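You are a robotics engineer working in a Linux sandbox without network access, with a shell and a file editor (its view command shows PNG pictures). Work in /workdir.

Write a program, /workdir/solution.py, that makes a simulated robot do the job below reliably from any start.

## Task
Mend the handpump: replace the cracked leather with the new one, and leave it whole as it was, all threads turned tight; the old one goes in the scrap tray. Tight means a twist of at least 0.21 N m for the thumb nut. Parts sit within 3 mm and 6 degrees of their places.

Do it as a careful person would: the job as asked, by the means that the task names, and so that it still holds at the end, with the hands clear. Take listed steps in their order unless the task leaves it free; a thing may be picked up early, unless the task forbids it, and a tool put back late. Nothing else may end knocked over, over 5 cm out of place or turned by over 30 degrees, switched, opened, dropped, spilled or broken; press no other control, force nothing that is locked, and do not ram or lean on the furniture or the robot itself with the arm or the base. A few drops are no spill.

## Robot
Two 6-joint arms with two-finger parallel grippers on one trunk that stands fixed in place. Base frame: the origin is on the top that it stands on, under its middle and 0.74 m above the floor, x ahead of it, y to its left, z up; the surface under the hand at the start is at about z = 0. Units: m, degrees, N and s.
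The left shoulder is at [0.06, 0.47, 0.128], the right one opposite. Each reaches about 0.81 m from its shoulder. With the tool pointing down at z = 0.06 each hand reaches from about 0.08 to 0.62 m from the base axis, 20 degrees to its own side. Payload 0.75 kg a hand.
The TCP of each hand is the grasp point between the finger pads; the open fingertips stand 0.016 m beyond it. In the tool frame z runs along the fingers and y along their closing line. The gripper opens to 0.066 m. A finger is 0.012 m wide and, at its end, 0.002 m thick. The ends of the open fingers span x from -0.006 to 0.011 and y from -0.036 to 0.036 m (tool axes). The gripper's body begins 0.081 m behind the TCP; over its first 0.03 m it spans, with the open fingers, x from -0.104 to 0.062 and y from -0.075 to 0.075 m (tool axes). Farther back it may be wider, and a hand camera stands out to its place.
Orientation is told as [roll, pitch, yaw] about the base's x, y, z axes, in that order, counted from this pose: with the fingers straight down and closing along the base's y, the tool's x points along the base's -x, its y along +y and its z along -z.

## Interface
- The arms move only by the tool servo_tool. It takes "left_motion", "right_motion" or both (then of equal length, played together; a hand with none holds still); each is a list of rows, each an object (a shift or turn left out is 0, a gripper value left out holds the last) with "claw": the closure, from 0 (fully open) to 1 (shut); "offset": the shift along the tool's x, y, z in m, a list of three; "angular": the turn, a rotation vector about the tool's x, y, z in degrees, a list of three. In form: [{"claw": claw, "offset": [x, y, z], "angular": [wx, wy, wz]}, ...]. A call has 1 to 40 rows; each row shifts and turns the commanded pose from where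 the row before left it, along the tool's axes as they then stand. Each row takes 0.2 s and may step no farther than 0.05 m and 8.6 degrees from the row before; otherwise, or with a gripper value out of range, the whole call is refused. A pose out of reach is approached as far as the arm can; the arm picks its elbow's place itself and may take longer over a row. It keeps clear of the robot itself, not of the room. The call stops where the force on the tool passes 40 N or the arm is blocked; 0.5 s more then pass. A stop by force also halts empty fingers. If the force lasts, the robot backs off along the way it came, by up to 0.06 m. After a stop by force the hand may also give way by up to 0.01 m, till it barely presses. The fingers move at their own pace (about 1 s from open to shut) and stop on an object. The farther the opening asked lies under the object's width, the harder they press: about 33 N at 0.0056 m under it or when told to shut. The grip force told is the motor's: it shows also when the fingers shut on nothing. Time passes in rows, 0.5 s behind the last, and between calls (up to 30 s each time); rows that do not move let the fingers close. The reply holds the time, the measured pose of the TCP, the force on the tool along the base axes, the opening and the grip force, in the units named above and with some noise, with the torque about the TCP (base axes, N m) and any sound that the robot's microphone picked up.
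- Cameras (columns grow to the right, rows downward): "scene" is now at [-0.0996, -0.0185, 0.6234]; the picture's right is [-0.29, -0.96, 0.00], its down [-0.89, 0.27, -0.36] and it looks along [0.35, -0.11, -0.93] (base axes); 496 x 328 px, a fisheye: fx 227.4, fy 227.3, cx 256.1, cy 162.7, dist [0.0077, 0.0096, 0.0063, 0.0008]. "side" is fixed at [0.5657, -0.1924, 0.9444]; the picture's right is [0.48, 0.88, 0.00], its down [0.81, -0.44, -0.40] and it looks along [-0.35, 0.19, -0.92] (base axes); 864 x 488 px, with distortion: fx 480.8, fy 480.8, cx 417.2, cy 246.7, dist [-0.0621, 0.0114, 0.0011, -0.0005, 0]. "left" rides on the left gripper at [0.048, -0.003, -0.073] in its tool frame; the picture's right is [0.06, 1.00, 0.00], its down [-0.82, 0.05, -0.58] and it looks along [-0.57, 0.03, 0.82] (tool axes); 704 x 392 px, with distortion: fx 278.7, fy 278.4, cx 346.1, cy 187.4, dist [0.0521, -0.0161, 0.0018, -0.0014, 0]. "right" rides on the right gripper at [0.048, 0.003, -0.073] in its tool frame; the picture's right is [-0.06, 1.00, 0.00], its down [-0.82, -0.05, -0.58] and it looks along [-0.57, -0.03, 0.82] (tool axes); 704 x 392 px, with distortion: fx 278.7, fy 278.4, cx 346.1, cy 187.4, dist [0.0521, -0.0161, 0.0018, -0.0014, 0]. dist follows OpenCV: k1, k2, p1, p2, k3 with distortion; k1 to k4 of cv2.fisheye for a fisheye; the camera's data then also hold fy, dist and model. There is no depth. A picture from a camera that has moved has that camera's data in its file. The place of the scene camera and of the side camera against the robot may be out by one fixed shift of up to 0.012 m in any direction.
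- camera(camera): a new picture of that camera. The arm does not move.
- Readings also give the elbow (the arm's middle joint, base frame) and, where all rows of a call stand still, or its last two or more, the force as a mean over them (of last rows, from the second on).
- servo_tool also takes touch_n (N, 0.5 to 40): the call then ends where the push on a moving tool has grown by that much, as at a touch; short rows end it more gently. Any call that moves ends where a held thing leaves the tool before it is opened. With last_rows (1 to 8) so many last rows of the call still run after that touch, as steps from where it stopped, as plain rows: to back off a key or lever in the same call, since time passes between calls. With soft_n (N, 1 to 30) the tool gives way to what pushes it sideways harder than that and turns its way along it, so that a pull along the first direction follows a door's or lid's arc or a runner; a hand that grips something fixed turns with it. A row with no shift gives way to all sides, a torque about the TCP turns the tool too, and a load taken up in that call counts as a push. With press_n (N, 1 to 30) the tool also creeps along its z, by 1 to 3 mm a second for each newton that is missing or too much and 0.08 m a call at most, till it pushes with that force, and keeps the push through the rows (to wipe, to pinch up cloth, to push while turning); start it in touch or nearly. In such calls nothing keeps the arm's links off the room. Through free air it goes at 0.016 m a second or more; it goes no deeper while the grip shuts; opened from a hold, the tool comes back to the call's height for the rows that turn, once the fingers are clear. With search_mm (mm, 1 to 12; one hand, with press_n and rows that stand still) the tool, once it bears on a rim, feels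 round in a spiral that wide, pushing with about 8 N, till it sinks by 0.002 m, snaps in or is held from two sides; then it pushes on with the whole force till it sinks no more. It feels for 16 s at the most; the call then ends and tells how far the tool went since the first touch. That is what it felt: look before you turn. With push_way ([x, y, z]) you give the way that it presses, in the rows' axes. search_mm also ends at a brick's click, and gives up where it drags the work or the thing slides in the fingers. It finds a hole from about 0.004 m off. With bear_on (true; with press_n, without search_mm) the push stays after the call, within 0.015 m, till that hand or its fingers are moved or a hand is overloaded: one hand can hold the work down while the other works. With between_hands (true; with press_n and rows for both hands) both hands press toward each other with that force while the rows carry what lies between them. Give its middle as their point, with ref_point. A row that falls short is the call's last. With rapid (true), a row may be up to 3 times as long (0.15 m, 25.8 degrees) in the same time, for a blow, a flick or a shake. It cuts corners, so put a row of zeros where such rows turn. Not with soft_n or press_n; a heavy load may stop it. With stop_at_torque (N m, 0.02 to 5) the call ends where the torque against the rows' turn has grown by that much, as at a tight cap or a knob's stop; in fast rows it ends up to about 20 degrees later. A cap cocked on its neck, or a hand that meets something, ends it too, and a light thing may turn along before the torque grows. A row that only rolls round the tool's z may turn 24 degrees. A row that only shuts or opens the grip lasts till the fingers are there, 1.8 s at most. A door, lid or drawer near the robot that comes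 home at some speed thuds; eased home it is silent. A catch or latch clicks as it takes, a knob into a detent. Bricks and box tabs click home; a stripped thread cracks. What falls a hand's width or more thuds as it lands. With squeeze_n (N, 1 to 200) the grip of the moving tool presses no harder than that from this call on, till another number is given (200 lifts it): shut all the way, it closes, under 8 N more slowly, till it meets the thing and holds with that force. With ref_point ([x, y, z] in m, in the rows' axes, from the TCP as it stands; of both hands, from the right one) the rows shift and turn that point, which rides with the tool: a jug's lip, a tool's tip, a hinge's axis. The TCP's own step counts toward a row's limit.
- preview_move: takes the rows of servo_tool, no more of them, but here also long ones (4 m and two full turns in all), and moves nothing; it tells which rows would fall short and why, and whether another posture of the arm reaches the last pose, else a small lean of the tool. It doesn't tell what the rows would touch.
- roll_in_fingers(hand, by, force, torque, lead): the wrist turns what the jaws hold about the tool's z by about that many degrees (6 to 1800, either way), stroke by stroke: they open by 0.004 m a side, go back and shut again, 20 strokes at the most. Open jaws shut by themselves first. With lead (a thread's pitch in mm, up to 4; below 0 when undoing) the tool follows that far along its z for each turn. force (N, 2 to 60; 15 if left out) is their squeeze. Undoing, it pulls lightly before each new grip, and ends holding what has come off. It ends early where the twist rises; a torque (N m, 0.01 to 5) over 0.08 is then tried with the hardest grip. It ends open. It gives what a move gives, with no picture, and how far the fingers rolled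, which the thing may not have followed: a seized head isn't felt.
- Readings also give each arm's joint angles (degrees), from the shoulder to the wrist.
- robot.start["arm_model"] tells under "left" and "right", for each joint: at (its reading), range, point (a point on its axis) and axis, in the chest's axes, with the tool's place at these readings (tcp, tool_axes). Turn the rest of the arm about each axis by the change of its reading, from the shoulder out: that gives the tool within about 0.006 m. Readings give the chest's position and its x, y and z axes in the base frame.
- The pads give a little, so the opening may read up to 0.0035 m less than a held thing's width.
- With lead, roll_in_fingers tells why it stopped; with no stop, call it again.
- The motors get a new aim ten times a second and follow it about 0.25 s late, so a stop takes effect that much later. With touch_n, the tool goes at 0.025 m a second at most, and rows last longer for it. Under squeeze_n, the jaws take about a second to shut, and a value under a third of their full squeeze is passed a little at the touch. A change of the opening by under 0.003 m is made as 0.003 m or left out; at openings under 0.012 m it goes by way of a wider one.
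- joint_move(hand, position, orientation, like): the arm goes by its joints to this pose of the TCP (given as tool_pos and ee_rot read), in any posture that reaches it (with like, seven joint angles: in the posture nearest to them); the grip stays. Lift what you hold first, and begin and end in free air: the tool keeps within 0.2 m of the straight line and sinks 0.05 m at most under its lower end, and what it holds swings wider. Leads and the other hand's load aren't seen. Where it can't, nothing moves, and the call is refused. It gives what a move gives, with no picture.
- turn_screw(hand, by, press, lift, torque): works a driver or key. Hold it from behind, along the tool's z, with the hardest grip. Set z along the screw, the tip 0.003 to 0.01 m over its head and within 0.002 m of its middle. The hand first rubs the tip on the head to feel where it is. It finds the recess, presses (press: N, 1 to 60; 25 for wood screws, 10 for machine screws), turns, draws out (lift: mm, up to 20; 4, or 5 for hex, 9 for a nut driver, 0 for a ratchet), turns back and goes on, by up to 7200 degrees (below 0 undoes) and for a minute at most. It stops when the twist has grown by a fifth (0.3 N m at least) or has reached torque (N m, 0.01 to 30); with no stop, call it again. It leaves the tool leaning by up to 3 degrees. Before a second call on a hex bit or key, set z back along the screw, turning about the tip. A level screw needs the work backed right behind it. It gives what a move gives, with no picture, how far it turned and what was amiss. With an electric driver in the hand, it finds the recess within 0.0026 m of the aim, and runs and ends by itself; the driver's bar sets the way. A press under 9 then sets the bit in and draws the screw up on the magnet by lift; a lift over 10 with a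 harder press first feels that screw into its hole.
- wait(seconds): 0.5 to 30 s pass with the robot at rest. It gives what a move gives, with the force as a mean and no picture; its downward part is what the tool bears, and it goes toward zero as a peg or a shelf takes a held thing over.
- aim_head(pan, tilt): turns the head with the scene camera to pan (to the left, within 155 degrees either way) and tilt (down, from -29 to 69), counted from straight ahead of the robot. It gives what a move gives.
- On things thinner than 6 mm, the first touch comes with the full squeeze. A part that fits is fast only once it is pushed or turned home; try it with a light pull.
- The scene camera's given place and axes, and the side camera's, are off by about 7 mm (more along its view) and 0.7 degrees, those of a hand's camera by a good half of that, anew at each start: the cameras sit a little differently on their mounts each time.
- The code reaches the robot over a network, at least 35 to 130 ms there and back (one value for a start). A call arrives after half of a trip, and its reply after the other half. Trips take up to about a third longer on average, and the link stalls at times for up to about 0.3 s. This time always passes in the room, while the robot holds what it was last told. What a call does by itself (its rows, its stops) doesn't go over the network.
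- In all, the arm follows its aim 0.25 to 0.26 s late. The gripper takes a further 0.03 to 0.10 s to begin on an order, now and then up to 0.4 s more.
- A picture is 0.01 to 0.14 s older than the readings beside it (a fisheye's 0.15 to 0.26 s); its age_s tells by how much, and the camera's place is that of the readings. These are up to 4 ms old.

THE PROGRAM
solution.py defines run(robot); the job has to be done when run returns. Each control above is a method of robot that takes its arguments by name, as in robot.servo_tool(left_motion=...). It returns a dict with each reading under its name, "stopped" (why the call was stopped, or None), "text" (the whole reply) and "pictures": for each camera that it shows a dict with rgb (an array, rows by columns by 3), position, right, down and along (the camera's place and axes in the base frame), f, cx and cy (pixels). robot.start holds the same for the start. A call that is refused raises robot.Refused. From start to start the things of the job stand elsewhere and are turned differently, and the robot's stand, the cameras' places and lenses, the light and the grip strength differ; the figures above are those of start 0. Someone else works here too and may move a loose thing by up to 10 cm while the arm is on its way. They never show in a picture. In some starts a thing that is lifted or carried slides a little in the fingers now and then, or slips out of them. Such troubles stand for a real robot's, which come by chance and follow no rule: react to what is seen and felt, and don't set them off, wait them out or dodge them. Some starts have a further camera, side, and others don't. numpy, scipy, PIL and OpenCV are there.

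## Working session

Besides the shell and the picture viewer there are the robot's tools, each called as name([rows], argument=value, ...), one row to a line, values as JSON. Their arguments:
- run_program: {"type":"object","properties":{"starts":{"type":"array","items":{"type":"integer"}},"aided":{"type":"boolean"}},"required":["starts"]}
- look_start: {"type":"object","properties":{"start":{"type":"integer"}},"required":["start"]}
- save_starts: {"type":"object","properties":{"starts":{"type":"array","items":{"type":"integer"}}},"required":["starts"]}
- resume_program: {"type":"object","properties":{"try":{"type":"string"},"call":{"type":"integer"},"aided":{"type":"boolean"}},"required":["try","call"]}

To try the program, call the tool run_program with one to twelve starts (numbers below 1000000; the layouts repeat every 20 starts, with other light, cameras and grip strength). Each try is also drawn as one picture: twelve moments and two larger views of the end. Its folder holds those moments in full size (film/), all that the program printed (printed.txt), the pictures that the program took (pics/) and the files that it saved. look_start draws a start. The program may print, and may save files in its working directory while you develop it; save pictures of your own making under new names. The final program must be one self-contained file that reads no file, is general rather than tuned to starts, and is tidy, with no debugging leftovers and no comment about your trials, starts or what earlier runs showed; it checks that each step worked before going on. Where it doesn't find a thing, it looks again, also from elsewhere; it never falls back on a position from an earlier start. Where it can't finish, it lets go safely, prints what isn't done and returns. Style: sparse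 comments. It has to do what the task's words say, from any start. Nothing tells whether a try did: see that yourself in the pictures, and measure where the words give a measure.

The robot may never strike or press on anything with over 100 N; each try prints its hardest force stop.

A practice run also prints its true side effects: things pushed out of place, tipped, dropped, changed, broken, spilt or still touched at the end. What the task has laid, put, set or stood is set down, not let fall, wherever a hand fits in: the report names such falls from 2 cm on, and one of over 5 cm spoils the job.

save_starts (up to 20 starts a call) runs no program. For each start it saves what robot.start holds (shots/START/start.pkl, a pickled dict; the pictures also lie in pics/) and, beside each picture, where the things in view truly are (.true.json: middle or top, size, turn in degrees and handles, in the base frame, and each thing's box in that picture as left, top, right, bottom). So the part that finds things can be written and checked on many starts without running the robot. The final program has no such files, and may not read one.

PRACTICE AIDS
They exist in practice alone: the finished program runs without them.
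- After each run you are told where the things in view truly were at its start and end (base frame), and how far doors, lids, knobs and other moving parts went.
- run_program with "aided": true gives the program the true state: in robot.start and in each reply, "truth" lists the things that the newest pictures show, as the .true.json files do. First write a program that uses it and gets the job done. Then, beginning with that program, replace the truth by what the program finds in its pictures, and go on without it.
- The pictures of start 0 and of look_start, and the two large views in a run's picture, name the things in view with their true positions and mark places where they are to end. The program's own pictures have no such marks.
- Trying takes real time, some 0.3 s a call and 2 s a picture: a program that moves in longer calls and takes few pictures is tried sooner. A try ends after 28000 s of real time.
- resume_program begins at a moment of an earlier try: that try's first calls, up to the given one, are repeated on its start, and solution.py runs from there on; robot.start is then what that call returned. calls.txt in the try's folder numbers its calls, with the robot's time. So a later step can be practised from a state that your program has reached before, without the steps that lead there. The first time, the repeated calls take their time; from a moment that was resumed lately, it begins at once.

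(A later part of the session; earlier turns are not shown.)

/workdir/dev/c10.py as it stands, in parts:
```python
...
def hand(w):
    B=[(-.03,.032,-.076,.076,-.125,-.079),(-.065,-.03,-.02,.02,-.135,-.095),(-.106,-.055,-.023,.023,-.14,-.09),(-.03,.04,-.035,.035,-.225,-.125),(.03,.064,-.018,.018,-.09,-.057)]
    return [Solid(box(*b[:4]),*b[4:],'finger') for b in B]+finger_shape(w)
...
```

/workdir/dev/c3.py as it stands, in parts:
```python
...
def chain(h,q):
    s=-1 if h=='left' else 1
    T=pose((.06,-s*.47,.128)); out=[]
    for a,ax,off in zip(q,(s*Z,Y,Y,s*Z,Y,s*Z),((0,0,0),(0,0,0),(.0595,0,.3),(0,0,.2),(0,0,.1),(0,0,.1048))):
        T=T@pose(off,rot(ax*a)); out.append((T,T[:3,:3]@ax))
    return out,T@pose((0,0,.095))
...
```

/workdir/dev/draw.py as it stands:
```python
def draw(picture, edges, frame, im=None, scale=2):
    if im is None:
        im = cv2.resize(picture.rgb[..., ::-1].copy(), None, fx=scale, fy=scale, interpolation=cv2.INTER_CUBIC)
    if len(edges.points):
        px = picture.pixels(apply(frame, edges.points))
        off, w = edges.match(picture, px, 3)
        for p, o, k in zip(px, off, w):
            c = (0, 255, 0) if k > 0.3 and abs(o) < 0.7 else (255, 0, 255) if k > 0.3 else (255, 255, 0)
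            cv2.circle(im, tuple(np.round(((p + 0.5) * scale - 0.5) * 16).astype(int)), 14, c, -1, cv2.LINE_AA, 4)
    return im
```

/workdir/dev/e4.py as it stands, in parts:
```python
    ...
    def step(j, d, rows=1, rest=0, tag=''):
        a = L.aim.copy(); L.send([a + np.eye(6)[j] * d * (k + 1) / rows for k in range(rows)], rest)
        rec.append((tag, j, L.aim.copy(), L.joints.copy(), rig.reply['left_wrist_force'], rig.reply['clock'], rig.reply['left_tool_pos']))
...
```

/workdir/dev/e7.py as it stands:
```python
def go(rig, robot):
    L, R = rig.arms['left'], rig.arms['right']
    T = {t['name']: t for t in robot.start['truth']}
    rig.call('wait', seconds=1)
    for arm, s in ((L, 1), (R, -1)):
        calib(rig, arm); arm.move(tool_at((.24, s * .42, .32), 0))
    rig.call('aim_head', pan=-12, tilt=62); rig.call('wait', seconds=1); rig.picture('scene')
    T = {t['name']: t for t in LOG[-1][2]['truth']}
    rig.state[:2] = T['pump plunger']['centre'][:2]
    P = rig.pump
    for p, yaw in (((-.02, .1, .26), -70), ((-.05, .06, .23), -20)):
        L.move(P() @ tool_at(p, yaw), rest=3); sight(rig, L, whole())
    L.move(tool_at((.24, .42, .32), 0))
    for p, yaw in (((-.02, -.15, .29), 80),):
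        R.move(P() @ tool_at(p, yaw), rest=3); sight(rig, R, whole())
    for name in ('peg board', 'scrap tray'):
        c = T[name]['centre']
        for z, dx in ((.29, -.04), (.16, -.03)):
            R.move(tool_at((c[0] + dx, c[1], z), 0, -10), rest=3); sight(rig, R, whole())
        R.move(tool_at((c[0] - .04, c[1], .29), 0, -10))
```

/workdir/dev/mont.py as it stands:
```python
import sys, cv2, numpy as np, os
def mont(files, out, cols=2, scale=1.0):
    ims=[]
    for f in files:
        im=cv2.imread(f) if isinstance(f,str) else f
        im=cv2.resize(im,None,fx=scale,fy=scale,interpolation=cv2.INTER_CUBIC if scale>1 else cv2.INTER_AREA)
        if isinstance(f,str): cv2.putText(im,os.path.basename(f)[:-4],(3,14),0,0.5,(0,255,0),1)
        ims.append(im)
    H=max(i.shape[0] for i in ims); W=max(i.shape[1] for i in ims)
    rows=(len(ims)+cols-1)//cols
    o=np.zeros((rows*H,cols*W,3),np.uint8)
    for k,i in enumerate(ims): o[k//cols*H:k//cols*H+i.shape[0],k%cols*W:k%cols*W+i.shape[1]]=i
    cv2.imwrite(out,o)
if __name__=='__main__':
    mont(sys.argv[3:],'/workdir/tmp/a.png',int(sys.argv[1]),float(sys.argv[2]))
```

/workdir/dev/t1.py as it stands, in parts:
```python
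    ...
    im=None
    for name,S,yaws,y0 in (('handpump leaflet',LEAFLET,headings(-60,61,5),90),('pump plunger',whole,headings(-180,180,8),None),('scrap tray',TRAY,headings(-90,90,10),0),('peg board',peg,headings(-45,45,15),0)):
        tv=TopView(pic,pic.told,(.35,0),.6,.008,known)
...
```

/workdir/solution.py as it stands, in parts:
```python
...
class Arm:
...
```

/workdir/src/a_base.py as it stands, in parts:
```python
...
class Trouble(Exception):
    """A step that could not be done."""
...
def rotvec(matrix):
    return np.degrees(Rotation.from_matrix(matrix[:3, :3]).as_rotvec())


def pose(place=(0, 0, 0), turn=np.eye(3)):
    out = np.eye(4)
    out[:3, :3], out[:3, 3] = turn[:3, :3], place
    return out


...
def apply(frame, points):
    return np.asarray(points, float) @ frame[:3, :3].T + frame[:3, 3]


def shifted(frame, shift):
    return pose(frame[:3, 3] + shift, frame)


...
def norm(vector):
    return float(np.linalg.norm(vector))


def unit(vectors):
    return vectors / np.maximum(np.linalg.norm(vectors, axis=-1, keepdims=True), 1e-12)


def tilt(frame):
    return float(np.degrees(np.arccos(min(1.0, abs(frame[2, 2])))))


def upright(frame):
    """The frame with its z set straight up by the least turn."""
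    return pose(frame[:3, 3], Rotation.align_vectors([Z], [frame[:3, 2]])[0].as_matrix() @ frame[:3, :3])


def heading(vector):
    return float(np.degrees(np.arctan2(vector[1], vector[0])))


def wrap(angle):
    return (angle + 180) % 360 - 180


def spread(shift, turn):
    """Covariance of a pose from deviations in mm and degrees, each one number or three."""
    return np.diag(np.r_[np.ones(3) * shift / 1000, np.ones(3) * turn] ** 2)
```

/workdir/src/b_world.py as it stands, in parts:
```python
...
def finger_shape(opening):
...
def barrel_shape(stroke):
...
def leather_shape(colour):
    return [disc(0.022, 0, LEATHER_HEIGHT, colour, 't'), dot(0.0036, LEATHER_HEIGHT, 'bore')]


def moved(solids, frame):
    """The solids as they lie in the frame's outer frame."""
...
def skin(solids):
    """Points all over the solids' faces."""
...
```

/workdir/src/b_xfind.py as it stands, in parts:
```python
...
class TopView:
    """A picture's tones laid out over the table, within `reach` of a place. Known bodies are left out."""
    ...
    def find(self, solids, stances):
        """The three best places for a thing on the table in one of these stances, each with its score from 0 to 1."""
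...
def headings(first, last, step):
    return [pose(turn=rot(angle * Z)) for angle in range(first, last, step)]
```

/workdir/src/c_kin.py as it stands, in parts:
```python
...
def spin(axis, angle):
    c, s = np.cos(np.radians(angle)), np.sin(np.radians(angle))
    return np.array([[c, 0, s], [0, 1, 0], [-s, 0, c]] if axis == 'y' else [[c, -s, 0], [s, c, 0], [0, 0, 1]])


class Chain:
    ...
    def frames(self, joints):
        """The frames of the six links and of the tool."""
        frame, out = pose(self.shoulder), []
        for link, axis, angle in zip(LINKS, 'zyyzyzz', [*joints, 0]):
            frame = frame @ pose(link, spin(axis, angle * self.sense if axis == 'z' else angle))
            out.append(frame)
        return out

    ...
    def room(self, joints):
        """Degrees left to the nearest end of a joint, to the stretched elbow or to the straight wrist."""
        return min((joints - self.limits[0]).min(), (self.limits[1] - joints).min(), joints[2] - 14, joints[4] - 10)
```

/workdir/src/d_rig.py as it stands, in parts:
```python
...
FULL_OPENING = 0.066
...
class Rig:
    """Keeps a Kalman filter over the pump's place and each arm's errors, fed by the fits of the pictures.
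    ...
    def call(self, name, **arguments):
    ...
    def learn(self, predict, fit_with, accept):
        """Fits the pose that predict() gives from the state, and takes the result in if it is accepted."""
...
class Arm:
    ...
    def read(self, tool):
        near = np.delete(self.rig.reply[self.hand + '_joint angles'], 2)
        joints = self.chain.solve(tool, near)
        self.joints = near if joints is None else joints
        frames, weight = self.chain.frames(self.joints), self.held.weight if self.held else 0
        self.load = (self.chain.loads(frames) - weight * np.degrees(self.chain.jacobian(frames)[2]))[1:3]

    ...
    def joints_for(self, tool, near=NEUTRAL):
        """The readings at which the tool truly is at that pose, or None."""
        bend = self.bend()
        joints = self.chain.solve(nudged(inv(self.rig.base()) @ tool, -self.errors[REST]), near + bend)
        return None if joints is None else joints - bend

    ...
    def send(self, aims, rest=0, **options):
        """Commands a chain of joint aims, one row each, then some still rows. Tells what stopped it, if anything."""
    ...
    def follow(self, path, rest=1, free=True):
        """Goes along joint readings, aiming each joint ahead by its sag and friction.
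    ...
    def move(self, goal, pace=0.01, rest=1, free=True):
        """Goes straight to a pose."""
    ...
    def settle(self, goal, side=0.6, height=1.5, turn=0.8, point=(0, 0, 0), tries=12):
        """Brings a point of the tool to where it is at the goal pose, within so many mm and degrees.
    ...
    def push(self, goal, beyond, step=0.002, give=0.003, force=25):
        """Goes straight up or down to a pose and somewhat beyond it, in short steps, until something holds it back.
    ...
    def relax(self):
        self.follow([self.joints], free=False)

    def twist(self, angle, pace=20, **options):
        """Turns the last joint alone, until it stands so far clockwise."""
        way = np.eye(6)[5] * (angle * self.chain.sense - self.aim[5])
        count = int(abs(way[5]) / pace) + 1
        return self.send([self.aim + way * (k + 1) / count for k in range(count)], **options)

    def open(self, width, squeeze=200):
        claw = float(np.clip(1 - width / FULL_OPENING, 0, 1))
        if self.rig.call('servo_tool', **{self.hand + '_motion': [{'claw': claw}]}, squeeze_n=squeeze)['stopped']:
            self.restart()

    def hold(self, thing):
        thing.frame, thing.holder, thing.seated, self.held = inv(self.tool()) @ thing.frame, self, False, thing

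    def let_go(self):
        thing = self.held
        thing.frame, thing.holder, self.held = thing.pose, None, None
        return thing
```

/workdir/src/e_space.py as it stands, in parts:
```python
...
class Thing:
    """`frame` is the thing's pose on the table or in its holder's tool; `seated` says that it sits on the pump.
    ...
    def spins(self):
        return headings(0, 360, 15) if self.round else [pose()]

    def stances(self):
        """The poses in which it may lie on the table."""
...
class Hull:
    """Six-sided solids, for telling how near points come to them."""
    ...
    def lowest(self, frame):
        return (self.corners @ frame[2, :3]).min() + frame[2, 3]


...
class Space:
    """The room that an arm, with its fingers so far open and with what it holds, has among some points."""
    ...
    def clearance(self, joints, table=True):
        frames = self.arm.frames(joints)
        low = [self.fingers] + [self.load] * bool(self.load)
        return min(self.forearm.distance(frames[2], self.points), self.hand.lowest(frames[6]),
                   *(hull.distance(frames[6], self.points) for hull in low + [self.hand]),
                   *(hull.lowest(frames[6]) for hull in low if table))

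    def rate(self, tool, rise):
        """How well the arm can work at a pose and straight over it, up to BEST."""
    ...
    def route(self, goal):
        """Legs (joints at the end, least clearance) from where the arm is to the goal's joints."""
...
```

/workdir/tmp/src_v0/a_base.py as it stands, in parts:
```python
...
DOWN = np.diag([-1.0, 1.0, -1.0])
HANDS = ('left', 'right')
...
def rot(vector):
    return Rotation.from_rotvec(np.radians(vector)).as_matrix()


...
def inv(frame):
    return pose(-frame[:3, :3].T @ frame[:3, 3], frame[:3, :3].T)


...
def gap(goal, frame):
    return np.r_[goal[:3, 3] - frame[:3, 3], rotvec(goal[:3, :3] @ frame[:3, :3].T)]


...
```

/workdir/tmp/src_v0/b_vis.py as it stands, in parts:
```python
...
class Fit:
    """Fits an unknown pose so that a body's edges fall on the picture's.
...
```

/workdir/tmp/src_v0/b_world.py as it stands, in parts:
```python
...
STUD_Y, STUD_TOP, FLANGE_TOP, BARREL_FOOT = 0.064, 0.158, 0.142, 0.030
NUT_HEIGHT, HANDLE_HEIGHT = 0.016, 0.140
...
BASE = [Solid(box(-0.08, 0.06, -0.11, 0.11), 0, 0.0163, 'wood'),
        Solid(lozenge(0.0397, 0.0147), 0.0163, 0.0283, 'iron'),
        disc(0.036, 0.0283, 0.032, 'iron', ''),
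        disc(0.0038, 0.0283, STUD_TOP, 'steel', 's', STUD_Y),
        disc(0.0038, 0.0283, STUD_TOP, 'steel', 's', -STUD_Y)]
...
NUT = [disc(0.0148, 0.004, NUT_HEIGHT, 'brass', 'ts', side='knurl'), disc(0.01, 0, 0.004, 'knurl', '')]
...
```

```bash
cd /workdir && cat > src/f_bench.py <<'E'


# ---------------------------------------------------------------- looking and getting about

HEAD_VIEWS = (-12, 62), (15, 66), (-35, 55)


class Bench:
    def __init__(self, robot):
        self.rig = Rig(robot)
        self.arms, self.overview = self.rig.arms, None
        flat = Grip(0.0025, (0.0037, 0, 0.013), 0.044, 0.056, 20)
        knurled = Grip(0.008, (0, 0, 0.013), 0.0296, 0.046, 200)
        self.base = Thing('pump', BASE, round=False)
        self.barrel = Thing('barrel', barrel_shape(0), Grip(HANDLE_HEIGHT, (0.002, 0, 0.0073), 0.018, 0.04, 200), round=False, weight=3.0)
        self.nuts = [Thing(f'{side} thumb nut', NUT, knurled, (0, 90)) for side in HANDS]
        self.weight = Thing('weight', WEIGHT, Grip(0.0155, (0.003, 0, 0.012), 0.018, 0.036, 200), (0, 112))
        self.cracked = Thing('cracked leather', leather_shape('cracked'), flat)
        self.leather = Thing('new leather', leather_shape('leather'), flat)
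        self.pegs = Thing('peg board', PEG_BOARD, round=False)
        self.tray = Thing('scrap tray', TRAY, round=False)
        self.tray.points = self.tray.points[(np.abs(self.tray.points[:, :2]) > [0.049, 0.039]).any(1)]
        self.leaflet = Thing('leaflet', LEAFLET, round=False)
        self.seats = {self.base: pose(), self.barrel: pose(BARREL_FOOT * Z), self.cracked: pose(SEAT_TOP * Z),
                      self.weight: pose((SEAT_TOP + LEATHER_HEIGHT) * Z),
                      **{nut: pose((*at, FLANGE_TOP)) for nut, at in zip(self.nuts, STUDS)}}
        for thing, seat in self.seats.items():
            thing.frame, thing.seated, thing.lost = seat, True, False
        self.things = [*self.seats, self.leather, self.pegs, self.tray, self.leaflet]
        self.trunk, self.on_peg = skin(TRUNK), True

    def standing(self, *but):
        return [thing for thing in self.things if not (thing.lost or thing.holder or thing in but)]

    def obstacles(self, *but):
        return np.vstack([apply(self.rig.base(), self.trunk)] + [apply(thing.frame, thing.points) for thing in self.standing(*but)])

    def bodies(self, camera, arm, *but):
        """What else there is before a camera: the things, the robot, and the fingers of the arm that bears it."""
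        bodies = [(thing.solids, inv(camera) @ thing.frame) for thing in self.standing(*but)]
        if arm is None:
            return bodies + [(TRUNK, inv(camera) @ self.rig.base())]
        if arm.held and arm.held not in but:
            bodies.append((arm.held.solids, inv(arm.mount()) @ arm.held.frame))
        return bodies + [(finger_shape(arm.opening), inv(arm.mount()))]

    def fit(self, picture, camera, arm, thing, frame, cover):
        """Fits a thing near a pose, which for a held thing is in the tool's frame."""
        others, outer = self.bodies(camera, arm, thing), inv(arm.mount() if thing.holder else camera)
        return Fit(picture, thing.solids, frame, cover, lambda at: outer @ at, lambda at: others)

    def refit(self, picture, arm, thing):
        """Corrects a thing's pose from a hand's picture. Tells whether it shows there."""
        if thing.holder:
            covers = spread((1.5, 0.7, 1.5), (1.5, 3, 1.5)), spread((4, 1, 4), (5, 15, 6))
        elif thing.seated:
            covers = spread((0.8, 0.8, 2), (0.7, 0.7, 1)), spread((2, 2, 5), (2, 2, 2))
        else:
            covers = spread((3, 3, 2), (0.7, 0.7, 2)), spread((10, 10, 3), (1, 1, 8))
        fits = []
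        for cover in covers:
            fits.append(self.fit(picture, arm.camera(), arm, thing, thing.frame, cover))
            if fits[-1].support > 0.7 and fits[-1].surprise < 3:
                break
        best = max(fits, key=lambda fit: fit.support - 0.01 * fit.surprise)
        if best.support < 0.45 or best.count < 12:
            return False
        thing.frame = best.frame
        return True

    def look(self, arm, *things):
        """Takes a picture, corrects the arm by the pump in it, then these things. Tells whether they all showed.

        With no things named, it tells whether the pump showed.
        """
        picture = arm.picture()
        shown = {arm.held: self.refit(picture, arm, arm.held)} if arm.held else {}
        fixed = [thing for thing in self.standing(*things) if thing.seated]
        solids = [solid for thing in fixed for solid in moved(thing.solids, thing.frame)]
        pump = self.rig.learn(arm.camera,
                              lambda frame, cover: Fit(picture, solids, frame, cover, inv, lambda at: self.bodies(at, arm, *fixed)),
                              lambda fit: fit.support > 0.45 and fit.count > 30 and fit.surprise < 7)
        return all([shown[thing] if thing in shown else self.refit(picture, arm, thing) for thing in things]) if things else pump

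    def travel(self, arm, goal):
        """Goes through free air to these joint readings, with the other arm out of the way."""
        for other in self.arms:
            if other is not arm:
                self.park(other)
        if goal is None:
            raise Trouble(f'the {arm.hand} arm does not reach far enough')
        self.drive(arm, goal)

    def drive(self, arm, goal):
        for end, clear in Space(arm, self.obstacles(), arm.opening, arm.held).route(goal):
            way, pace = end - arm.joints, np.clip(800 * clear, 10, 30)
            count = int(max(norm(way * SWEEP) / pace, np.abs(way).sum() / 6)) + 1
            arm.follow([arm.joints + way * (k + 1) / count for k in range(count)])

    def park(self, arm):
        if np.abs(arm.joints - arm.home).max() > 5:
            self.drive(arm, arm.home)

    def vantages(self, arm, target, distance):
        """Joint readings from which the hand's camera sees a point, each from another side, the best first."""
        space, mount, options = Space(arm, self.obstacles(), arm.opening, arm.held), arm.mount(), []
        sight = apply(mount, distance * unit(Z - 0.3 * Y))
        for yaw, lean in itertools.product(range(0, 360, 20), (0, -10, 10, -20, 20, -35)):
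            joints = arm.joints_for(pose(target, spin('z', yaw) @ spin('y', lean) @ DOWN) @ pose(-sight))
            if joints is not None and arm.chain.room(joints) > 10 and space.clearance(joints) > 0.035:
                options.append((abs(lean) + 0.1 * abs(joints[5] - arm.joints[5]), yaw, joints))
        taken = []
        for _, yaw, joints in sorted(options, key=lambda option: option[0]):
            if all(abs(wrap(yaw - other)) > 50 for other in taken):
                taken.append(yaw)
                yield joints

    def nearest_arm(self, place):
        return min(self.arms, key=lambda arm: norm(apply(self.rig.base(), arm.chain.shoulder) - place))

    def head_picture(self, view):
        for arm in self.arms:
            self.park(arm)
        self.rig.call('aim_head', pan=view[0], tilt=view[1])
        self.rig.call('wait', seconds=0.6)
        return self.rig.picture('scene')

    def table_view(self, picture, known):
        base = self.rig.base()
        return TopView(picture, base @ picture.told, apply(base, 0.35 * X), 0.6, 0.006, known)

    def sightings(self, picture, thing, masked=True):
        """Likely poses of a thing in a picture from the head."""
        camera = self.rig.base() @ picture.told
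        known = self.bodies(camera, None, thing)
        found = self.table_view(picture, known if masked else known[-1:]).find(thing.solids, thing.stances())
        return [self.fit(picture, camera, None, thing, frame, spread((6, 6, 1), (0.3, 0.3, 5))).frame
                for score, frame in found if score > 0.62 and apply(inv(self.rig.base()), frame[:3, 3])[0] > 0.02]

    def survey(self):
        """Finds the pump and the other things from the head, and sets each arm's errors by its own pictures."""
        self.rig.call('wait', seconds=1)
        for arm in self.arms:
            arm.open(FULL_OPENING)
            self.sight_fingers(arm)
            arm.move(arm.frames(arm.home)[6], 0.025)
            self.sight_fingers(arm)
        parts = self.standing()
        whole = Thing('pump', [solid for thing in parts for solid in moved(thing.solids, thing.frame)], round=False)
        for thing in parts:
            thing.lost = True
        for view in HEAD_VIEWS:
            picture = self.head_picture(view)
            found = self.sightings(picture, whole)
            if found:
                break
        else:
            raise Trouble('the pump was not found')
        self.rig.state[:3] = *found[0][:2, 3], heading(found[0][:, 0])
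        for thing in parts:
            thing.lost = False
        for thing in (self.leaflet, self.tray, self.pegs):
            for frame in self.sightings(picture, thing, thing is not self.leaflet)[:1]:
                thing.frame, thing.lost = frame, False
        self.overview = self.table_view(picture, self.bodies(self.rig.base() @ picture.told, None))
        for arm in self.arms[::-1]:
            self.sight_pump(arm)

    def sight_fingers(self, arm):
        picture = arm.picture()
        self.rig.learn(arm.mount, lambda frame, cover: Fit(picture, finger_shape(arm.opening), frame, cover, inv, lambda at: []),
                       lambda fit: fit.support > 0.5)

    def sight_pump(self, arm):
        views = 0
        for distance in (0.29, 0.26, 0.33):
            for joints in itertools.islice(self.vantages(arm, 0.09 * Z, distance), 3):
                self.travel(arm, joints)
                views += self.look(arm)
                if views == 2:
                    return
        raise Trouble(f'the pump does not show from the {arm.hand} hand')

    def scan(self, thing, place, views):
        """Searches round a place from a hand."""
        arm = self.nearest_arm(place)
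        for joints in itertools.islice(self.vantages(arm, place, 0.25 + thing.radius), views):
            self.travel(arm, joints)
            self.look(arm)
            picture, camera = arm.picture(), arm.camera()
            view = TopView(picture, camera, place, 0.18, 0.003, self.bodies(camera, arm, thing))
            fits = [self.fit(picture, camera, arm, thing, frame, spread((4, 4, 2), (1.5, 1.5, 8)))
                    for score, frame in view.find(thing.solids, thing.stances()) if score > 0.55]
            best = max(fits, key=lambda fit: fit.support, default=None)
            if best and best.support > 0.5 and best.count > 12:
                thing.frame, thing.lost, thing.seated = best.frame, False, False
                return True
        return False

    def seek(self, thing):
        """Finds a thing anew: from over its last place, then from the head, then from other sides."""
        if thing is self.leather and self.on_peg:
            self.seek(self.pegs)
            thing.frame = self.pegs.frame @ pose(PEG_SHOULDER * Z)
            thing.lost = not self.look(self.nearest_arm(thing.frame[:3, 3]), thing)
            self.on_peg = not thing.lost
            if self.on_peg:
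                return
        thing.lost, last = True, thing.frame[:3, 3] * [1, 1, 0]
        if self.scan(thing, last, 1):
            return
        for view in HEAD_VIEWS:
            if any(self.scan(thing, frame[:3, 3], 2) for frame in self.sightings(self.head_picture(view), thing)):
                return
        if not self.scan(thing, last, 6):
            raise Trouble(f'the {thing.name} was not found')
E
cat > src/g_job.py <<'E'


# ---------------------------------------------------------------- the job

ASIDE = 'aside'
WRIST_END = 165


class Job(Bench):
    def places(self, thing, goal):
        """Poses where a thing may be put for this goal, each with a cost, the cheapest first."""
        if goal is self.tray:
            return [(0, pose(self.tray.frame[:3, 3] + TRAY_FLOOR * Z))]
        if goal is not ASIDE:
            return [(0, goal)]
        base, view = self.rig.base(), self.overview
        spots = apply(base, [(x, y, 0) for x in np.arange(0.1, 0.52, 0.02) for y in np.arange(-0.36, 0.42, 0.02)])
        bare = cKDTree(view.grid[view.layer(TABLE, 0) < 0.3]).query(spots)[0] > thing.radius + 0.04
        points = self.obstacles(thing)
        low, high = (cKDTree(points[points[:, 2] > height, :2]).query(spots[:, :2])[0] for height in (-1, 0.1))
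        wide = thing is self.barrel
        spots = spots[bare & (low > thing.radius + (0.07 if wide else 0.045)) & (high > (0.17 if wide else 0.11))]
        costs = 20 * np.linalg.norm(spots - thing.pose[:3, 3], axis=1)
        turns = headings(0, 360, 30) if wide else [pose()]
        return [(costs[k] + 0.01 * norm(rotvec(turn)), shifted(turn, spots[k])) for k in np.argsort(costs) for turn in turns]

    def hover(self, thing, place, points):
        """How far over a place a thing is well clear of what sticks up there."""
        under = points[np.linalg.norm(points[:, :2] - place[:2, 3], axis=1) < min(thing.radius, 0.028), 2]
        return max(under.max(initial=0) - place[2, 3] + 0.013, 0.035)

    def grips(self, thing):
        """The tool's poses in the thing's frame that may hold it, each with a cost."""
        grip = thing.grip
        rolls, sides = ((0,), (0,)) if thing.round else (range(-20, 21, 10), (0, 180))
        for lean, roll, side in itertools.product(range(-50, 51, 5) if thing.round else range(-30, 31, 10), rolls, sides):
            turn = spin('z', side) @ rot(roll * X) @ spin('y', lean) @ DOWN
            yield 0.2 * np.hypot(lean, 1.3 * roll), pose(grip.height * Z, turn) @ pose(-np.array(grip.pad))

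    def grasp(self, thing, grip):
        """The tool's pose for a grip, with the fingertips kept off the table."""
        tool = thing.frame @ grip
        tips = Hull(finger_shape(thing.grip.opening)).lowest(tool)
        return shifted(tool, max(thing.frame[2, 3] + 0.0008 - tips, 0) * Z) if thing.frame[2, 3] < 0.008 else tool

    def best_place(self, space, thing, grip, places, least=-np.inf):
        """The score and pose of the best place for a thing held by this grip, if it beats the least."""
        best = least, None
        for cost, place in places:
            if BEST - cost <= best[0] + 0.5:
                break
            rise = self.hover(thing, place, space.points)
            for turn in thing.spins():
                score = space.rate(place @ turn @ grip, rise) - cost
                if score > best[0]:
                    best = score, place @ turn
                if best[0] > BEST - cost - 0.5:
                    break
        return best

    def plan(self, thing, goal):
        """The arm and the grip that serve best both where the thing lies and where it is to go."""
        points, places, options = self.obstacles(thing), self.places(thing, goal), []
        rise, start = self.hover(thing, thing.frame, points), thing.frame
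        if thing.round and tilt(start) > 8:
            level_line = unit(np.cross(Z, start[:3, 2]))
            start = start @ pose(turn=spin('z', heading(start[:3, :3].T @ level_line) - 90))
        for arm in self.arms:
            space = Space(arm, points, thing.grip.opening)
            for cost, grip in self.grips(thing):
                rated = []
                for turn in thing.spins():
                    tool = start @ turn @ grip
                    if tilt(tool) < 52 and tool[2, 2] < 0 and (abs(tool[2, 1]) < 0.1 or not thing.round):
                        rated.append((space.rate(self.grasp(thing, inv(thing.frame) @ tool), rise), tool))
                if rated:
                    score, tool = max(rated, key=lambda option: option[0])
                    options.append((score - cost, space, inv(thing.frame) @ tool))
        best = -np.inf, None
        for score, space, grip in sorted(options, key=lambda option: -option[0]):
            if score + BEST <= best[0] + 0.5 or score == -np.inf:
                break
            end, place = self.best_place(space, thing, grip, places, best[0] - score)
            if place is not None:
                best = score + end, (space.arm, grip)
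        if not best[1]:
            raise Trouble(f'no hand can bring the {thing.name} there')
        return best[1]

    def see(self, arm, thing):
        if not (self.look(arm, thing) or self.look(arm, thing)):
            thing.lost = not thing.holder
            raise Trouble(f'the {thing.name} is not seen where it should be')

    def take(self, arm, thing, grip):
        points = self.obstacles(thing)
        rise, planned = self.hover(thing, thing.frame, points), thing.frame
        arm.open(thing.grip.opening)
        self.travel(arm, arm.joints_for(shifted(self.grasp(thing, grip), rise * Z)))
        for height in (rise, 0.016, 0.003):
            arm.settle(shifted(self.grasp(thing, grip), height * Z), *((3, 4, 2) if height == rise else (1, 2, 1.2)))
            self.see(arm, thing)
            if norm(gap(thing.frame, planned)[:3]) > 0.012:
                raise Trouble(f'the {thing.name} has moved')
        arm.settle(self.grasp(thing, grip), 0.8, 1.0, 1.0)
        arm.open(0, thing.grip.squeeze)
        if not -0.005 < arm.opening - thing.grip.width < 0.003:
            arm.open(thing.grip.opening)
            raise Trouble(f'the grip on the {thing.name} failed')
        arm.hold(thing)
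        self.on_peg &= thing is not self.leather
        if arm.push(shifted(arm.tool(), rise * Z), 0, 0.005, 0.006) > 0.008:
            arm.relax()
            arm.let_go().seated = thing in self.seats and norm(gap(thing.frame, self.seats[thing])[:2]) < 0.004
            arm.open(thing.grip.opening)
            raise Trouble(f'the {thing.name} does not come off')
        self.see(arm, thing)

    def over(self, thing, place, height):
        """The tool's pose that holds a thing so high over its place."""
        return shifted(pose(place[:3, 3], upright(thing.pose)) if thing.round else place, height * Z) @ inv(thing.frame)

    def put(self, arm, thing, goal, entry):
        """Sets the held thing down. From `entry` over its place on, it has to slide over a pin or the studs."""
        space = Space(arm, self.obstacles(), thing.grip.opening)
        _, place = self.best_place(space, thing, inv(thing.frame), self.places(thing, goal))
        if place is None:
            raise Trouble(f'the {arm.hand} hand cannot bring the {thing.name} there')
        rise = self.hover(thing, place, space.points)
        self.travel(arm, arm.joints_for(shifted(place, rise * Z) @ inv(thing.frame)))
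        self.see(arm, thing)
        point = apply(thing.frame, (0.1 if thing is self.barrel else 0) * Z)
        for height in (rise, entry + 0.005, entry + 0.003) if entry else (0.012,):
            arm.settle(self.over(thing, place, height), 0.6 if height < rise and entry else 2, point=point)
            self.see(arm, thing)
        if entry:
            arm.settle(self.over(thing, place, entry + 0.0025), 0.45, 1.2, point=point)
        if arm.push(self.over(thing, place, 0), 0.003 if entry else 0.008) > (0.003 if entry else 0.008):
            arm.move(self.over(thing, place, rise), 0.005, free=False)
            raise Trouble(f'the {thing.name} does not go down into its place')
        arm.relax()
        arm.let_go().seated = bool(entry)
        thing.frame = pose(place[:3, 3], upright(thing.frame)) if entry and thing.round else upright(thing.frame)
        arm.open(thing.grip.opening)
        arm.move(shifted(arm.tool(), 0.018 * Z), 0.006)
        self.see(arm, thing)
        arm.move(shifted(arm.tool(), (rise - 0.018) * Z))
        if entry and norm(gap(thing.frame, place)[:3]) > 0.003:
            raise Trouble(f'the {thing.name} does not sit in its place')

    def carry(self, thing, goal, entry=0.0):
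        if goal is self.tray:
            self.seek(goal)
        if not thing.holder:
            if thing.lost:
                self.seek(thing)
            arm, grip = self.plan(thing, goal)
            self.take(arm, thing, grip)
        self.put(thing.holder, thing, goal, entry)

    def astride(self, arm, nut, height, twist):
        """The lean and the joint readings of the most upright pose that reaches over a nut's stud."""
        point = np.r_[nut.frame[:2, 3], FLANGE_TOP + nut.grip.height + height]
        outward = unit((point - arm.frames(arm.joints)[0][:3, 3]) * [1, 1, 0])
        for lean in range(30):
            joints = arm.joints_for(pose(point, rot(lean * np.cross(outward, Z)) @ DOWN) @ pose(-np.array(nut.grip.pad)))
            if joints is not None and arm.chain.room(np.r_[joints[:5], 0]) > 11:
                return lean, np.r_[joints[:5], twist]
        return np.inf, None

    def strokes(self, nut, way, squeeze):
        """Grips a nut anew with the wrist wound back, again and again. way: 1 to do it up, -1 to undo it."""
        arm = min(self.arms, key=lambda arm: (self.astride(arm, nut, 0, 0)[0], arm is not self.nearest_arm(nut.frame[:3, 3])))
        arm.open(nut.grip.opening)
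        self.travel(arm, self.astride(arm, nut, 0.04, np.clip(arm.joints[5], -150, 150))[1])
        self.see(arm, nut)
        arm.settle(arm.frames(self.astride(arm, nut, 0.018, arm.joints[5])[1])[6], 1.5, 2, 1.5)
        for _ in range(16):
            arm.twist(-way * WRIST_END)
            for look in (True, False):
                arm.settle(arm.frames(self.astride(arm, nut, 0.001, arm.joints[5])[1])[6], 1.2 if look else 0.7)
                if look:
                    self.see(arm, nut)
            arm.open(0, squeeze)
            done = yield arm
            arm.open(nut.grip.opening)
            if done:
                break
        arm.twist(0)
        arm.move(arm.frames(self.astride(arm, nut, 0.035, arm.joints[5])[1])[6])

    def undo(self, nut):
        heights = []
        strokes = self.strokes(nut, -1, 200)
        arm = next(strokes)
        try:
            while True:
                heights.append(nut.frame[2, 3] - FLANGE_TOP)
                arm.twist(arm.aim[5] * arm.chain.sense - 30, 10)
                arm.twist(-WRIST_END)
                arm = strokes.send(len(heights) > 2 and heights[-1] > 0.006 and heights[-1] - heights[-2] < 0.0005)
        except StopIteration:
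            pass

    def persist(self, step, *arguments):
        for attempt in range(4):
            try:
                return step(*arguments)
            except Trouble as trouble:
                print('retry:', trouble)
                if attempt == 3:
                    raise
                for arm in self.arms:
                    if Space(arm, self.obstacles(), arm.opening, arm.held).clearance(arm.joints) < 0.012:
                        arm.move(shifted(arm.tool(), 0.03 * Z), 0.005, free=False)

    def mend(self):
        self.survey()
        self.persist(self.seek, self.leather)
        for nut in self.nuts:
            self.persist(self.undo, nut)
            self.persist(self.carry, nut, ASIDE)
        self.persist(self.carry, self.barrel, ASIDE)
        self.persist(self.carry, self.weight, ASIDE)
        self.persist(self.carry, self.cracked, self.tray)
        self.persist(self.carry, self.leather, self.seats[self.cracked], PIN_TOP - SEAT_TOP)
        self.persist(self.carry, self.weight, self.seats[self.weight], PIN_TOP - SEAT_TOP - LEATHER_HEIGHT)
        self.persist(self.carry, self.barrel, self.seats[self.barrel], 0.0262)
        for nut in self.nuts:
            self.persist(self.carry, nut, shifted(self.seats[nut], 0.008 * Z), 0.009)
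            self.persist(self.fasten, nut)
E
cat > dev/fake.py <<'E'
exec(open('/workdir/dev/lib.py').read())
TR={}
for s in range(20):
    T={}
    for f in glob.glob(f'/workdir/shots/{s}/pics/*.true.json'):
        for t in json.load(open(f))['things']: T[t['name']]=t
    TR[s]=T
class Fake:
    Refused=ValueError
    def __init__(s,k): s.start=pickle.load(open(f'/workdir/shots/{k}/start.pkl','rb'))
class OV:
    grid=np.array([[[9,9,0.]]])
    def layer(s,*a): return np.zeros((1,1))
def fake(k):
    j=Job(Fake(k)); T=TR[k]
    j.rig.state[:2]=T['pump plunger']['centre'][:2]; B=j.rig.base()
    for th,n,y0 in ((j.tray,'scrap tray',0),(j.pegs,'peg board',0),(j.leaflet,'handpump leaflet',90)):
        if n not in T: print('missing',n); T[n]=dict(centre=[.13,-.13] if 'tray' in n else T['new leather']['centre'],yaw=0)
        th.frame=B@pose((*T[n]['centre'][:2],0),spin('z',T[n]['yaw']+y0)); th.lost=False
    j.leather.frame=j.pegs.frame@pose(.02*Z); j.leather.lost=False; j.overview=OV()
    for a in j.arms: a.joints=a.home.copy(); a.seat=pose((.048,0,-.073),np.array([[0,1,0],[-.82,0,-.57],[-.57,0,.82]]).T)
    return j
E
cat > dev/t3.py <<'E'
exec(open('/workdir/dev/fake.py').read())
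for k in map(int,sys.argv[1:]):
    j=fake(k); out='%2d '%k; t0=time.time(); slow=0
    out+=' '.join('%s'%[j.astride(a,n,0,0)[0] for a in j.arms] for n in j.nuts)
    steps=[(j.nuts[0],ASIDE),(j.nuts[1],ASIDE),(j.barrel,ASIDE),(j.weight,ASIDE),(j.cracked,j.tray),(j.leather,j.seats[j.cracked]),(j.weight,j.seats[j.weight]),(j.barrel,j.seats[j.barrel])]+[(n,shifted(j.seats[n],.008*Z)) for n in j.nuts]
    for n in j.nuts: n.frame=shifted(n.frame,.008*Z)
    for th,goal in steps:
        try:
            t1=time.time()
            arm,grip=j.plan(th,goal); pts=j.obstacles(th); sp=Space(arm,pts,th.grip.opening)
            rise=j.hover(th,th.frame,pts); s0=sp.rate(j.grasp(th,grip),rise)
            s1,place=j.best_place(sp,th,grip,j.places(th,goal)); slow=max(slow,time.time()-t1)
            arm.joints=arm.home.copy(); q=arm.joints_for(shifted(th.frame@grip,rise*Z))
            r0=Space(arm,j.obstacles(),th.grip.opening).route(q); arm.joints=q
            th.frame=inv(grip); th.holder=arm
            r1=Space(arm,pts,th.grip.width,th).route(arm.joints_for(shifted(place,j.hover(th,place,pts)*Z)@grip))
            th.holder=None; th.frame=place
            out+='|%s%s%d %.0f/%.0f r%d,%d c%.0f'%(th.name[:2],arm.hand[0].upper(),tilt(grip),s0,s1,len(r0),len(r1),1e3*min(c for _,c in r0+r1))
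            if goal is ASIDE: out+=' @%.2f,%.2f'%tuple(place[:2,3])
        except Trouble as e: out+='|FAIL '+str(e); th.holder=None; th.lost=True
    print(out,'%.0fs max %.0f'%(time.time()-t0,slow),flush=True)
E
export OMP_NUM_THREADS=1 OPENBLAS_NUM_THREADS=1; (timeout 560 python3 dev/t3.py 0 1 4 9 > tmp/o1 2>&1 &  timeout 560 python3 dev/t3.py 12 13 18 10 > tmp/o2 2>&1; wait); cat tmp/o1 tmp/o2
```

```text
 0 [0, 29] [7, 1]|leL0 20/17 r1,3 c23 @0.01,0.19|riR14 20/17 r1,4 c20 @-0.07,-0.17|baL9 21/16 r1,2 c13 @-0.23,0.09|weL0 15/17 r5,3 c11 @-0.15,-0.07|crR10 8/15 r5,5 c9|neR10 19/8 r1,4 c9|weL0 21/15 r1,4 c11|baL9 21/21 r1,3 c13|leL0 21/20 r1,4 c23|riR14 21/20 r1,3 c20 45s max 5
 1 [0, inf] [0, 0]|leL0 20/17 r1,3 c23 @0.05,0.18|riL0 19/16 r1,3 c23 @0.15,-0.02|baL0 21/16 r1,3 c13 @0.21,0.14|weL0 15/18 r4,3 c11 @-0.16,0.00|crR10 7/16 r4,5 c9|neL4 15/14 r1,6 c11|weL0 21/15 r2,4 c11|baL0 21/21 r1,4 c13|leL0 21/20 r1,3 c23|riL0 20/19 r1,4 c23 48s max 5
 4 [0, 18] [0, 0]|leL0 20/17 r1,4 c23 @0.01,0.19|riR4 20/17 r1,2 c22 @-0.08,-0.17|baL0 20/15 r1,3 c13 @0.21,0.15|weL0 15/18 r4,3 c11 @-0.16,-0.01|crR4 13/16 r5,4 c10|neR5 19/13 r1,5 c10|weL0 21/15 r2,4 c11|baL0 21/20 r1,4 c13|leL0 21/20 r1,4 c23|riR4 21/20 r1,4 c19 47s max 5
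 9 [0, 24] [0, 0]|leL0 20/17 r1,2 c23 @0.05,0.18|riR4 20/17 r1,2 c22 @-0.05,-0.18|baL0 21/15 r1,5 c13 @0.21,0.24|weR4 12/16 r3,3 c10 @-0.05,-0.26|crR4 11/16 r5,4 c9|neL4 17/14 r3,5 c11|weR4 21/12 r1,4 c10|baL0 21/21 r1,5 c13|leL0 21/20 r1,3 c23|riR4 21/20 r1,2 c22 57s max 6
12 [0, 6] [6, 0]|leL0 20/17 r1,3 c23 @0.05,0.18|riR0 20/17 r1,4 c23 @-0.08,-0.18|baL9 21/14 r1,4 c13 @0.21,0.26|weL0 15/18 r5,2 c11 @-0.16,0.00|crR0 13/16 r5,4 c12|neR0 20/13 r1,5 c12|weL0 21/15 r2,4 c11|baL9 21/21 r1,4 c13|leL0 21/20 r1,3 c23|riR0 21/20 r1,3 c23 53s max 6
13 [0, 12] [12, 0]|leL0 19/17 r1,4 c23 @-0.04,0.18|riR0 19/17 r1,2 c23 @-0.14,-0.10|baL14 21/16 r1,4 c13 @0.18,0.20|weR0 15/18 r3,2 c11 @-0.14,0.00|crR0 13/16 r5,7 c12|neR0 20/13 r1,5 c9|weR0 21/15 r1,4 c11|baL14 21/21 r1,5 c13|leL0 21/19 r1,3 c23|riR0 21/19 r1,4 c23 52s max 6
18 [0, 14] [0, 0]|leL0 20/17 r1,4 c23 @-0.06,0.17|riR0 19/16 r1,2 c23 @-0.12,-0.25|baL0 21/15 r1,3 c13 @0.12,0.25|weL0 15/14 r4,4 c11 @0.28,0.17|crR4 14/16 r5,4 c10|neR4 19/14 r1,4 c10|weL0 21/15 r1,5 c11|baL0 21/21 r1,4 c13|leL0 21/20 r3,4 c23|riR0 21/19 r1,3 c23 53s max 4
10 [0, 23] [0, 0]|leL0 20/17 r1,3 c23 @-0.07,0.17|riR4 20/17 r1,2 c22 @0.10,-0.17|baL10 21/16 r1,2 c13 @-0.23,0.13|weL0 15/18 r4,3 c11 @-0.14,-0.03|crR4 10/16 r5,4 c8|neR4 19/10 r1,4 c8|weL0 21/15 r1,4 c11|baL10 21/21 r3,3 c13|leL0 21/20 r1,3 c22|riR4 21/20 r1,2 c22 44s max 5
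```

```bash
cd /workdir && df -h . | tail -1; du -sh runs; ls runs/008*/ ; ls runs/008*/pics | head -8; head -5 runs/008*/calls.txt; tail -30 runs/008*/printed.txt | cut -c1-220
cat > dev/mk.sh <<'E'
#!/bin/bash
cd /workdir; cat src/[a-z]_*.py "$@" > solution.py; python3 -m py_compile solution.py
E
cat > dev/dbg.py <<'E'


# ======== dev only
import pickle, time, os, traceback
np.set_printoptions(precision=2, suppress=True, linewidth=220)
LOG, TRACE, JOB, DEPTH = [], [], [], [0]
def mm(g): return (np.asarray(g) * ([1e3, 1e3, 1e3, 1, 1, 1] if len(g) == 6 else 1e3)).round(1)
def note(*a): TRACE.append('#%d %s%s' % (len(LOG), ' ' * DEPTH[0], ' '.join(map(str, a))))
_call = Rig.call
def call(self, name, **kw):
    r = _call(self, name, **kw)
    LOG.append((name, kw, {k: ({c: {a: b for a, b in p.items() if a != 'rgb'} for c, p in v.items()} if k == 'pictures' else v) for k, v in r.items()}))
    if 'text' in r and name != 'camera':
        ex = [l for l in r['text'].split('\n') if not any(l.startswith(k) for k in ('clock', 'left_', 'right_', 'chest', 'head', 'left joints allow', 'right joints allow'))]
        if ex or r['stopped']: note('!!', name, ' | '.join(ex)[:400])
    return r
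Rig.call = call
def truth(name):
    for n, kw, r in LOG[::-1][:3]:
        if r.get('truth'): return [(t.get('centre'), t.get('tilt'), t.get('now')) for t in r['truth'] if name[-6:] in t['name']]
def brief(a): return getattr(a, 'name', None) or getattr(a, 'hand', None) or (mm(a[:3, 3]) if getattr(a, 'shape', 0) == (4, 4) else a if isinstance(a, (int, float, str)) else getattr(a, '__name__', ''))
def wrapm(cls, name, after=None, before=True):
    f = getattr(cls, name)
    def g(self, *a, **k):
        n = len(LOG)
        if before: note(name, *map(brief, a), 't=%.0f' % JOB[0].rig.reply['clock']); DEPTH[0] += 1
        try: r = f(self, *a, **k)
        except Trouble as e:
            if before: note('TROUBLE', e)
            raise
        finally: DEPTH[0] -= before
        if after: after(self, r, len(LOG) - n, *a, **k)
        return r
    setattr(cls, name, g)
def st(arm):
    r = arm.rig.reply
    return 'F%s T%s w%.1f g%.0f' % (r[arm.hand + '_wrist_force'], r[arm.hand + '_ft_torque'], arm.opening * 1e3, r[arm.hand + '_grasp_force'])
for n in ('survey', 'seek', 'scan', 'take', 'put', 'carry', 'undo', 'fasten'):
    if hasattr(Job, n): wrapm(Job, n)
wrapm(Job, 'plan', lambda s, r, n, *a: note('plan', r[0].hand, 'lean %.0f' % tilt(r[1])), False)
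wrapm(Bench, 'drive', lambda s, r, n, arm, goal: note('drive', arm.hand, n, mm(arm.tool()[:3, 3]), 'miss', mm(gap(arm.frames(goal)[6], arm.tool())[:3]), 'q', arm.joints.round()), False)
wrapm(Arm, 'settle', lambda s, r, n, goal, *a, point=(0, 0, 0), **k: note('settle', n, mm(gap(goal @ pose(point), s.tool() @ pose(point)))), False)
wrapm(Arm, 'open', lambda s, r, n, w, *a: note('open', w, st(s)), False)
wrapm(Arm, 'twist', lambda s, r, n, w, *a, **k: note('twist %.0f -> %.1f aim %.1f' % (w, s.joints[5] * s.chain.sense, s.aim[5] * s.chain.sense), st(s), r), False)
_push, _move = Arm.push, Arm.move
def push(self, goal, *a, **k):
    rows = []
    def move(s, g, *a, **k):
        r = _move(s, g, *a, **k); e = gap(g, s.tool()) * 1e3
        rows.append('%.1f/%.1f/%.1f/%.0f' % ((s.tool()[2, 3] - goal[2, 3]) * 1e3, -e[2], norm(e[:2]), s.force)); return r
    Arm.move = move
    try: return _push(self, goal, *a, **k)
    finally: Arm.move = _move; note('push h/lag/side/F', *rows)
Arm.push = push
_fit, _learn, _look = Bench.fit, Rig.learn, Bench.look
def fit(self, picture, camera, arm, thing, frame, cover):
    f = _fit(self, picture, camera, arm, thing, frame, cover)
    p = arm.tool() @ f.frame if thing.holder else f.frame
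    note(' fit', thing.name, 's%.2f n%d u%.1f' % (f.support, f.count, f.surprise), 'd', mm(gap(f.frame, frame)), 'at', mm(p[:3, 3]), 'tilt %.1f' % tilt(p), truth(thing.name) or '')
    return f
def learn(self, predict, fit_with, accept):
    def fw(*a):
        f = fit_with(*a); note(' learn', predict.__name__, 's%.2f n%d u%.1f' % (f.support, f.count, f.surprise), mm(gap(f.frame, f.start)), '' if accept(f) else 'NO'); return f
    return _learn(self, predict, fw, accept)
def look(self, arm, *things):
    r = _look(self, arm, *things)
    LOG[-1][2]['dev'] = dict(hand=arm.hand, cam=arm.camera(), mount=arm.mount(), opening=arm.opening, base=self.rig.base(), things=[(t.name, t.pose, t.lost, t.seated, bool(t.holder)) for t in self.things])
    return r
Bench.fit, Rig.learn, Bench.look = fit, learn, look
_init = Job.__init__
def init(self, robot): JOB.append(self); _init(self, robot)
Job.__init__ = init
_run = run
def run(robot):
    try: _run(robot)
    except Exception: note(traceback.format_exc()); print(traceback.format_exc())
    finally:
        open('trace.txt', 'w').write('\n'.join(TRACE) + '\n'); pickle.dump(LOG, open('log.pkl', 'wb'))
        print('calls', len(LOG), 'pictures', sum(n == 'camera' for n, _, _ in LOG), 'cpu %.0f' % time.process_time())
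E
cat > dev/e8.py <<'E'

def fasten(self, nut):
    strokes = self.strokes(nut, 1, 200)
    arm = next(strokes)
    try:
        for k in range(12):
            done = False
            if k < 2:
                arm.move(shifted(arm.tool(), -0.001 * Z), free=False); note('pressed', st(arm))
            if nut.frame[2, 3] - FLANGE_TOP > 0.002:
                arm.twist(arm.aim[5] * arm.chain.sense + 30, 10)
                arm.twist(WRIST_END)
            else:
                for a in range(-150, 166, 15):
                    arm.twist(a, 5)
                    done |= abs(arm.rig.reply[arm.hand + '_ft_torque'][2]) > .25
                    if done: break
                if done:
                    for b in range(1, 4): arm.twist(a + 5 * b, 5)
            arm = strokes.send(done)
    except StopIteration:
        pass
Job.fasten = fasten
def run(robot):
    job = Job(robot)
    job.mend()
    for arm in job.arms: job.park(arm)
E
dev/mk.sh dev/e8.py dev/dbg.py
```

```text
/dev/vda        252G  2.1G   80G   3% /
568M	runs
calls.txt
film
film.png
log.pkl
pics
printed.txt
solution.py
state.pkl
000_left.json
000_left.png
000_right.json
000_right.png
000_scene.json
000_scene.png
000_side.json
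000_side.png
1 1.6 s wait
2 1.7 s camera
3 2.1 s camera
4 5.7 s servo_tool
5 9.5 s servo_tool
sight #416 (0.76, 137, 0.3, array([-0. , -0.1, -0. ,  0. , -0. ,  0. ]))
lift #417 542.8 miss [-0.4  0.2  1.9 -0.4 -0.1 -0. ] F [0.1, 0.1, -4.9] [-0.16, -0.07, 0.01] w 0.0428 18.9 q [61. 20. 96. -0. 63.  6.]
lift #418 544.5 miss [ 0.1 -0.4  1.2 -0.2  0.  -0. ] F [1.1, -0.3, -4.6] [-0.2, -0.07, 0.0] w 0.0428 19.3 q [61. 19. 96. -0. 64.  6.]
sight #419 (0.75, 142, 0.5, array([-0.1, -0.2, -0.2, -0. ,  0. ,  0. ]))
[([0.275, 0.1, 0.056], 0, -90.0, None)]
lift #420 546.3 miss [ 0.5 -0.2  1.6 -0.1 -0.1 -0. ] F [0.4, -0.3, -4.9] [-0.17, -0.15, 0.0] w 0.0428 19.0 q [61. 18. 95. -0. 65.  6.]
lift #421 547.9 miss [-0.2 -0.1 -0.  -0.1 -0.1  0.1] F [-0.6, 0.8, -4.2] [-0.16, -0.15, 0.0] w 0.0428 19.3 q [61. 18. 94. -0. 66.  5.]
sight #422 (0.73, 144, 0.6, array([ 0.3, -0.2, -0. , -0. ,  0. ,  0. ]))
[([0.275, 0.1, 0.069], 0, -90.0, None)]
lift #423 549.6 miss [-0.2 -0.2 -0.4  0.4  0.1  0.1] F [0.3, -0.7, -3.9] [-0.21, -0.06, 0.02] w 0.0428 19.3 q [61. 17. 94. -0. 66.  5.]
lift #424 551.0 miss [ 1.5 -0.6 -0.3 -0.1  0.   0.1] F [0.6, -1.1, -4.7] [-0.2, -0.08, 0.0] w 0.0428 19.1 q [61. 17. 94. -0. 68.  6.]
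sight #425 (0.69, 150, 0.5, array([-0. ,  0.3, -0.1, -0. ,  0. ,  0. ]))
[([0.274, 0.101, 0.081], 0, -90.0, None)]
sight #427 (0.49, 108, 0.5, array([ 0.2, -0.2,  0.2, -0. , -0. , -0. ]))
settle 2 True #430 560.0 miss [ 0.2  1.3  0.   0.2 -0.5 -0.1] F [-0.8, -0.6, -0.6] [-0.13, -0.15, -0.04] w 0.0428 19.2 q [ 33.  20. 104.   0.  54. -22.]
sight #431 None
down #432 561.4 miss [ 0.2 -0.1  1.5  0.1 -0.3 -0.3] F [1.3, -1.6, 2.6] [0.13, 0.12, -0.02] w 0.0428 18.9 q [ 33.  20. 105.   1.  54. -22.]
down #433 562.6 miss [ 0.   0.5 -0.3  0.3 -0.2 -0.3] F [0.8, -1.1, 10.9] [0.33, 0.05, -0.01] w 0.0428 19.1 q [ 33.  20. 105.   1.  53. -22.]
down #434 563.8 miss [-0.   0.5 -3.2  0.2 -0.1 -0.3] F [-1.2, 0.8, 12.8] [0.28, -0.05, 0.12] w 0.0428 19.0 q [ 33.  20. 105.   0.  53. -22.]
sight #436 None
sight #438 (0.58, 31, 0.4, array([ 0.2,  0.3, -0.2,  0. , -0. , -0. ]))
[([0.403, 0.248, 0.003], 0, -89.0, None)]
sight #442 (0.82, 198, 0.4, array([ 0.1, -0.1,  0.1, -0. , -0. , -0. ]))
sight #444 (0.8, 217, 0.7, array([-0.1, -0.2, -0.5, -0. ,  0. , -0. ]))
sight #446 (0.83, 222, 0.4, array([-0.2, -0.1, -0.2, -0. , -0. , -0. ]))
sight #448 (0.8, 203, 0.5, array([ 0.4,  0.2,  0. , -0. ,  0. , -0. ]))
sight #450 (0.75, 326, 0.5, array([-0.1,  0.2,  0.1,  0. ,  0.1,  0. ]))
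sight #452 (0.76, 249, 0.6, array([-0.3,  0.2,  0.1,  0.1,  0. , -0. ]))
sight #454 (0.64, 187, 0.9, array([-0.1, -0.1,  0.2, -0. ,  0.1,  0. ]))
sight #456 (0.77, 324, 0.3, array([ 0.1,  0. ,  0.1,  0. ,  0. , -0. ]))
```

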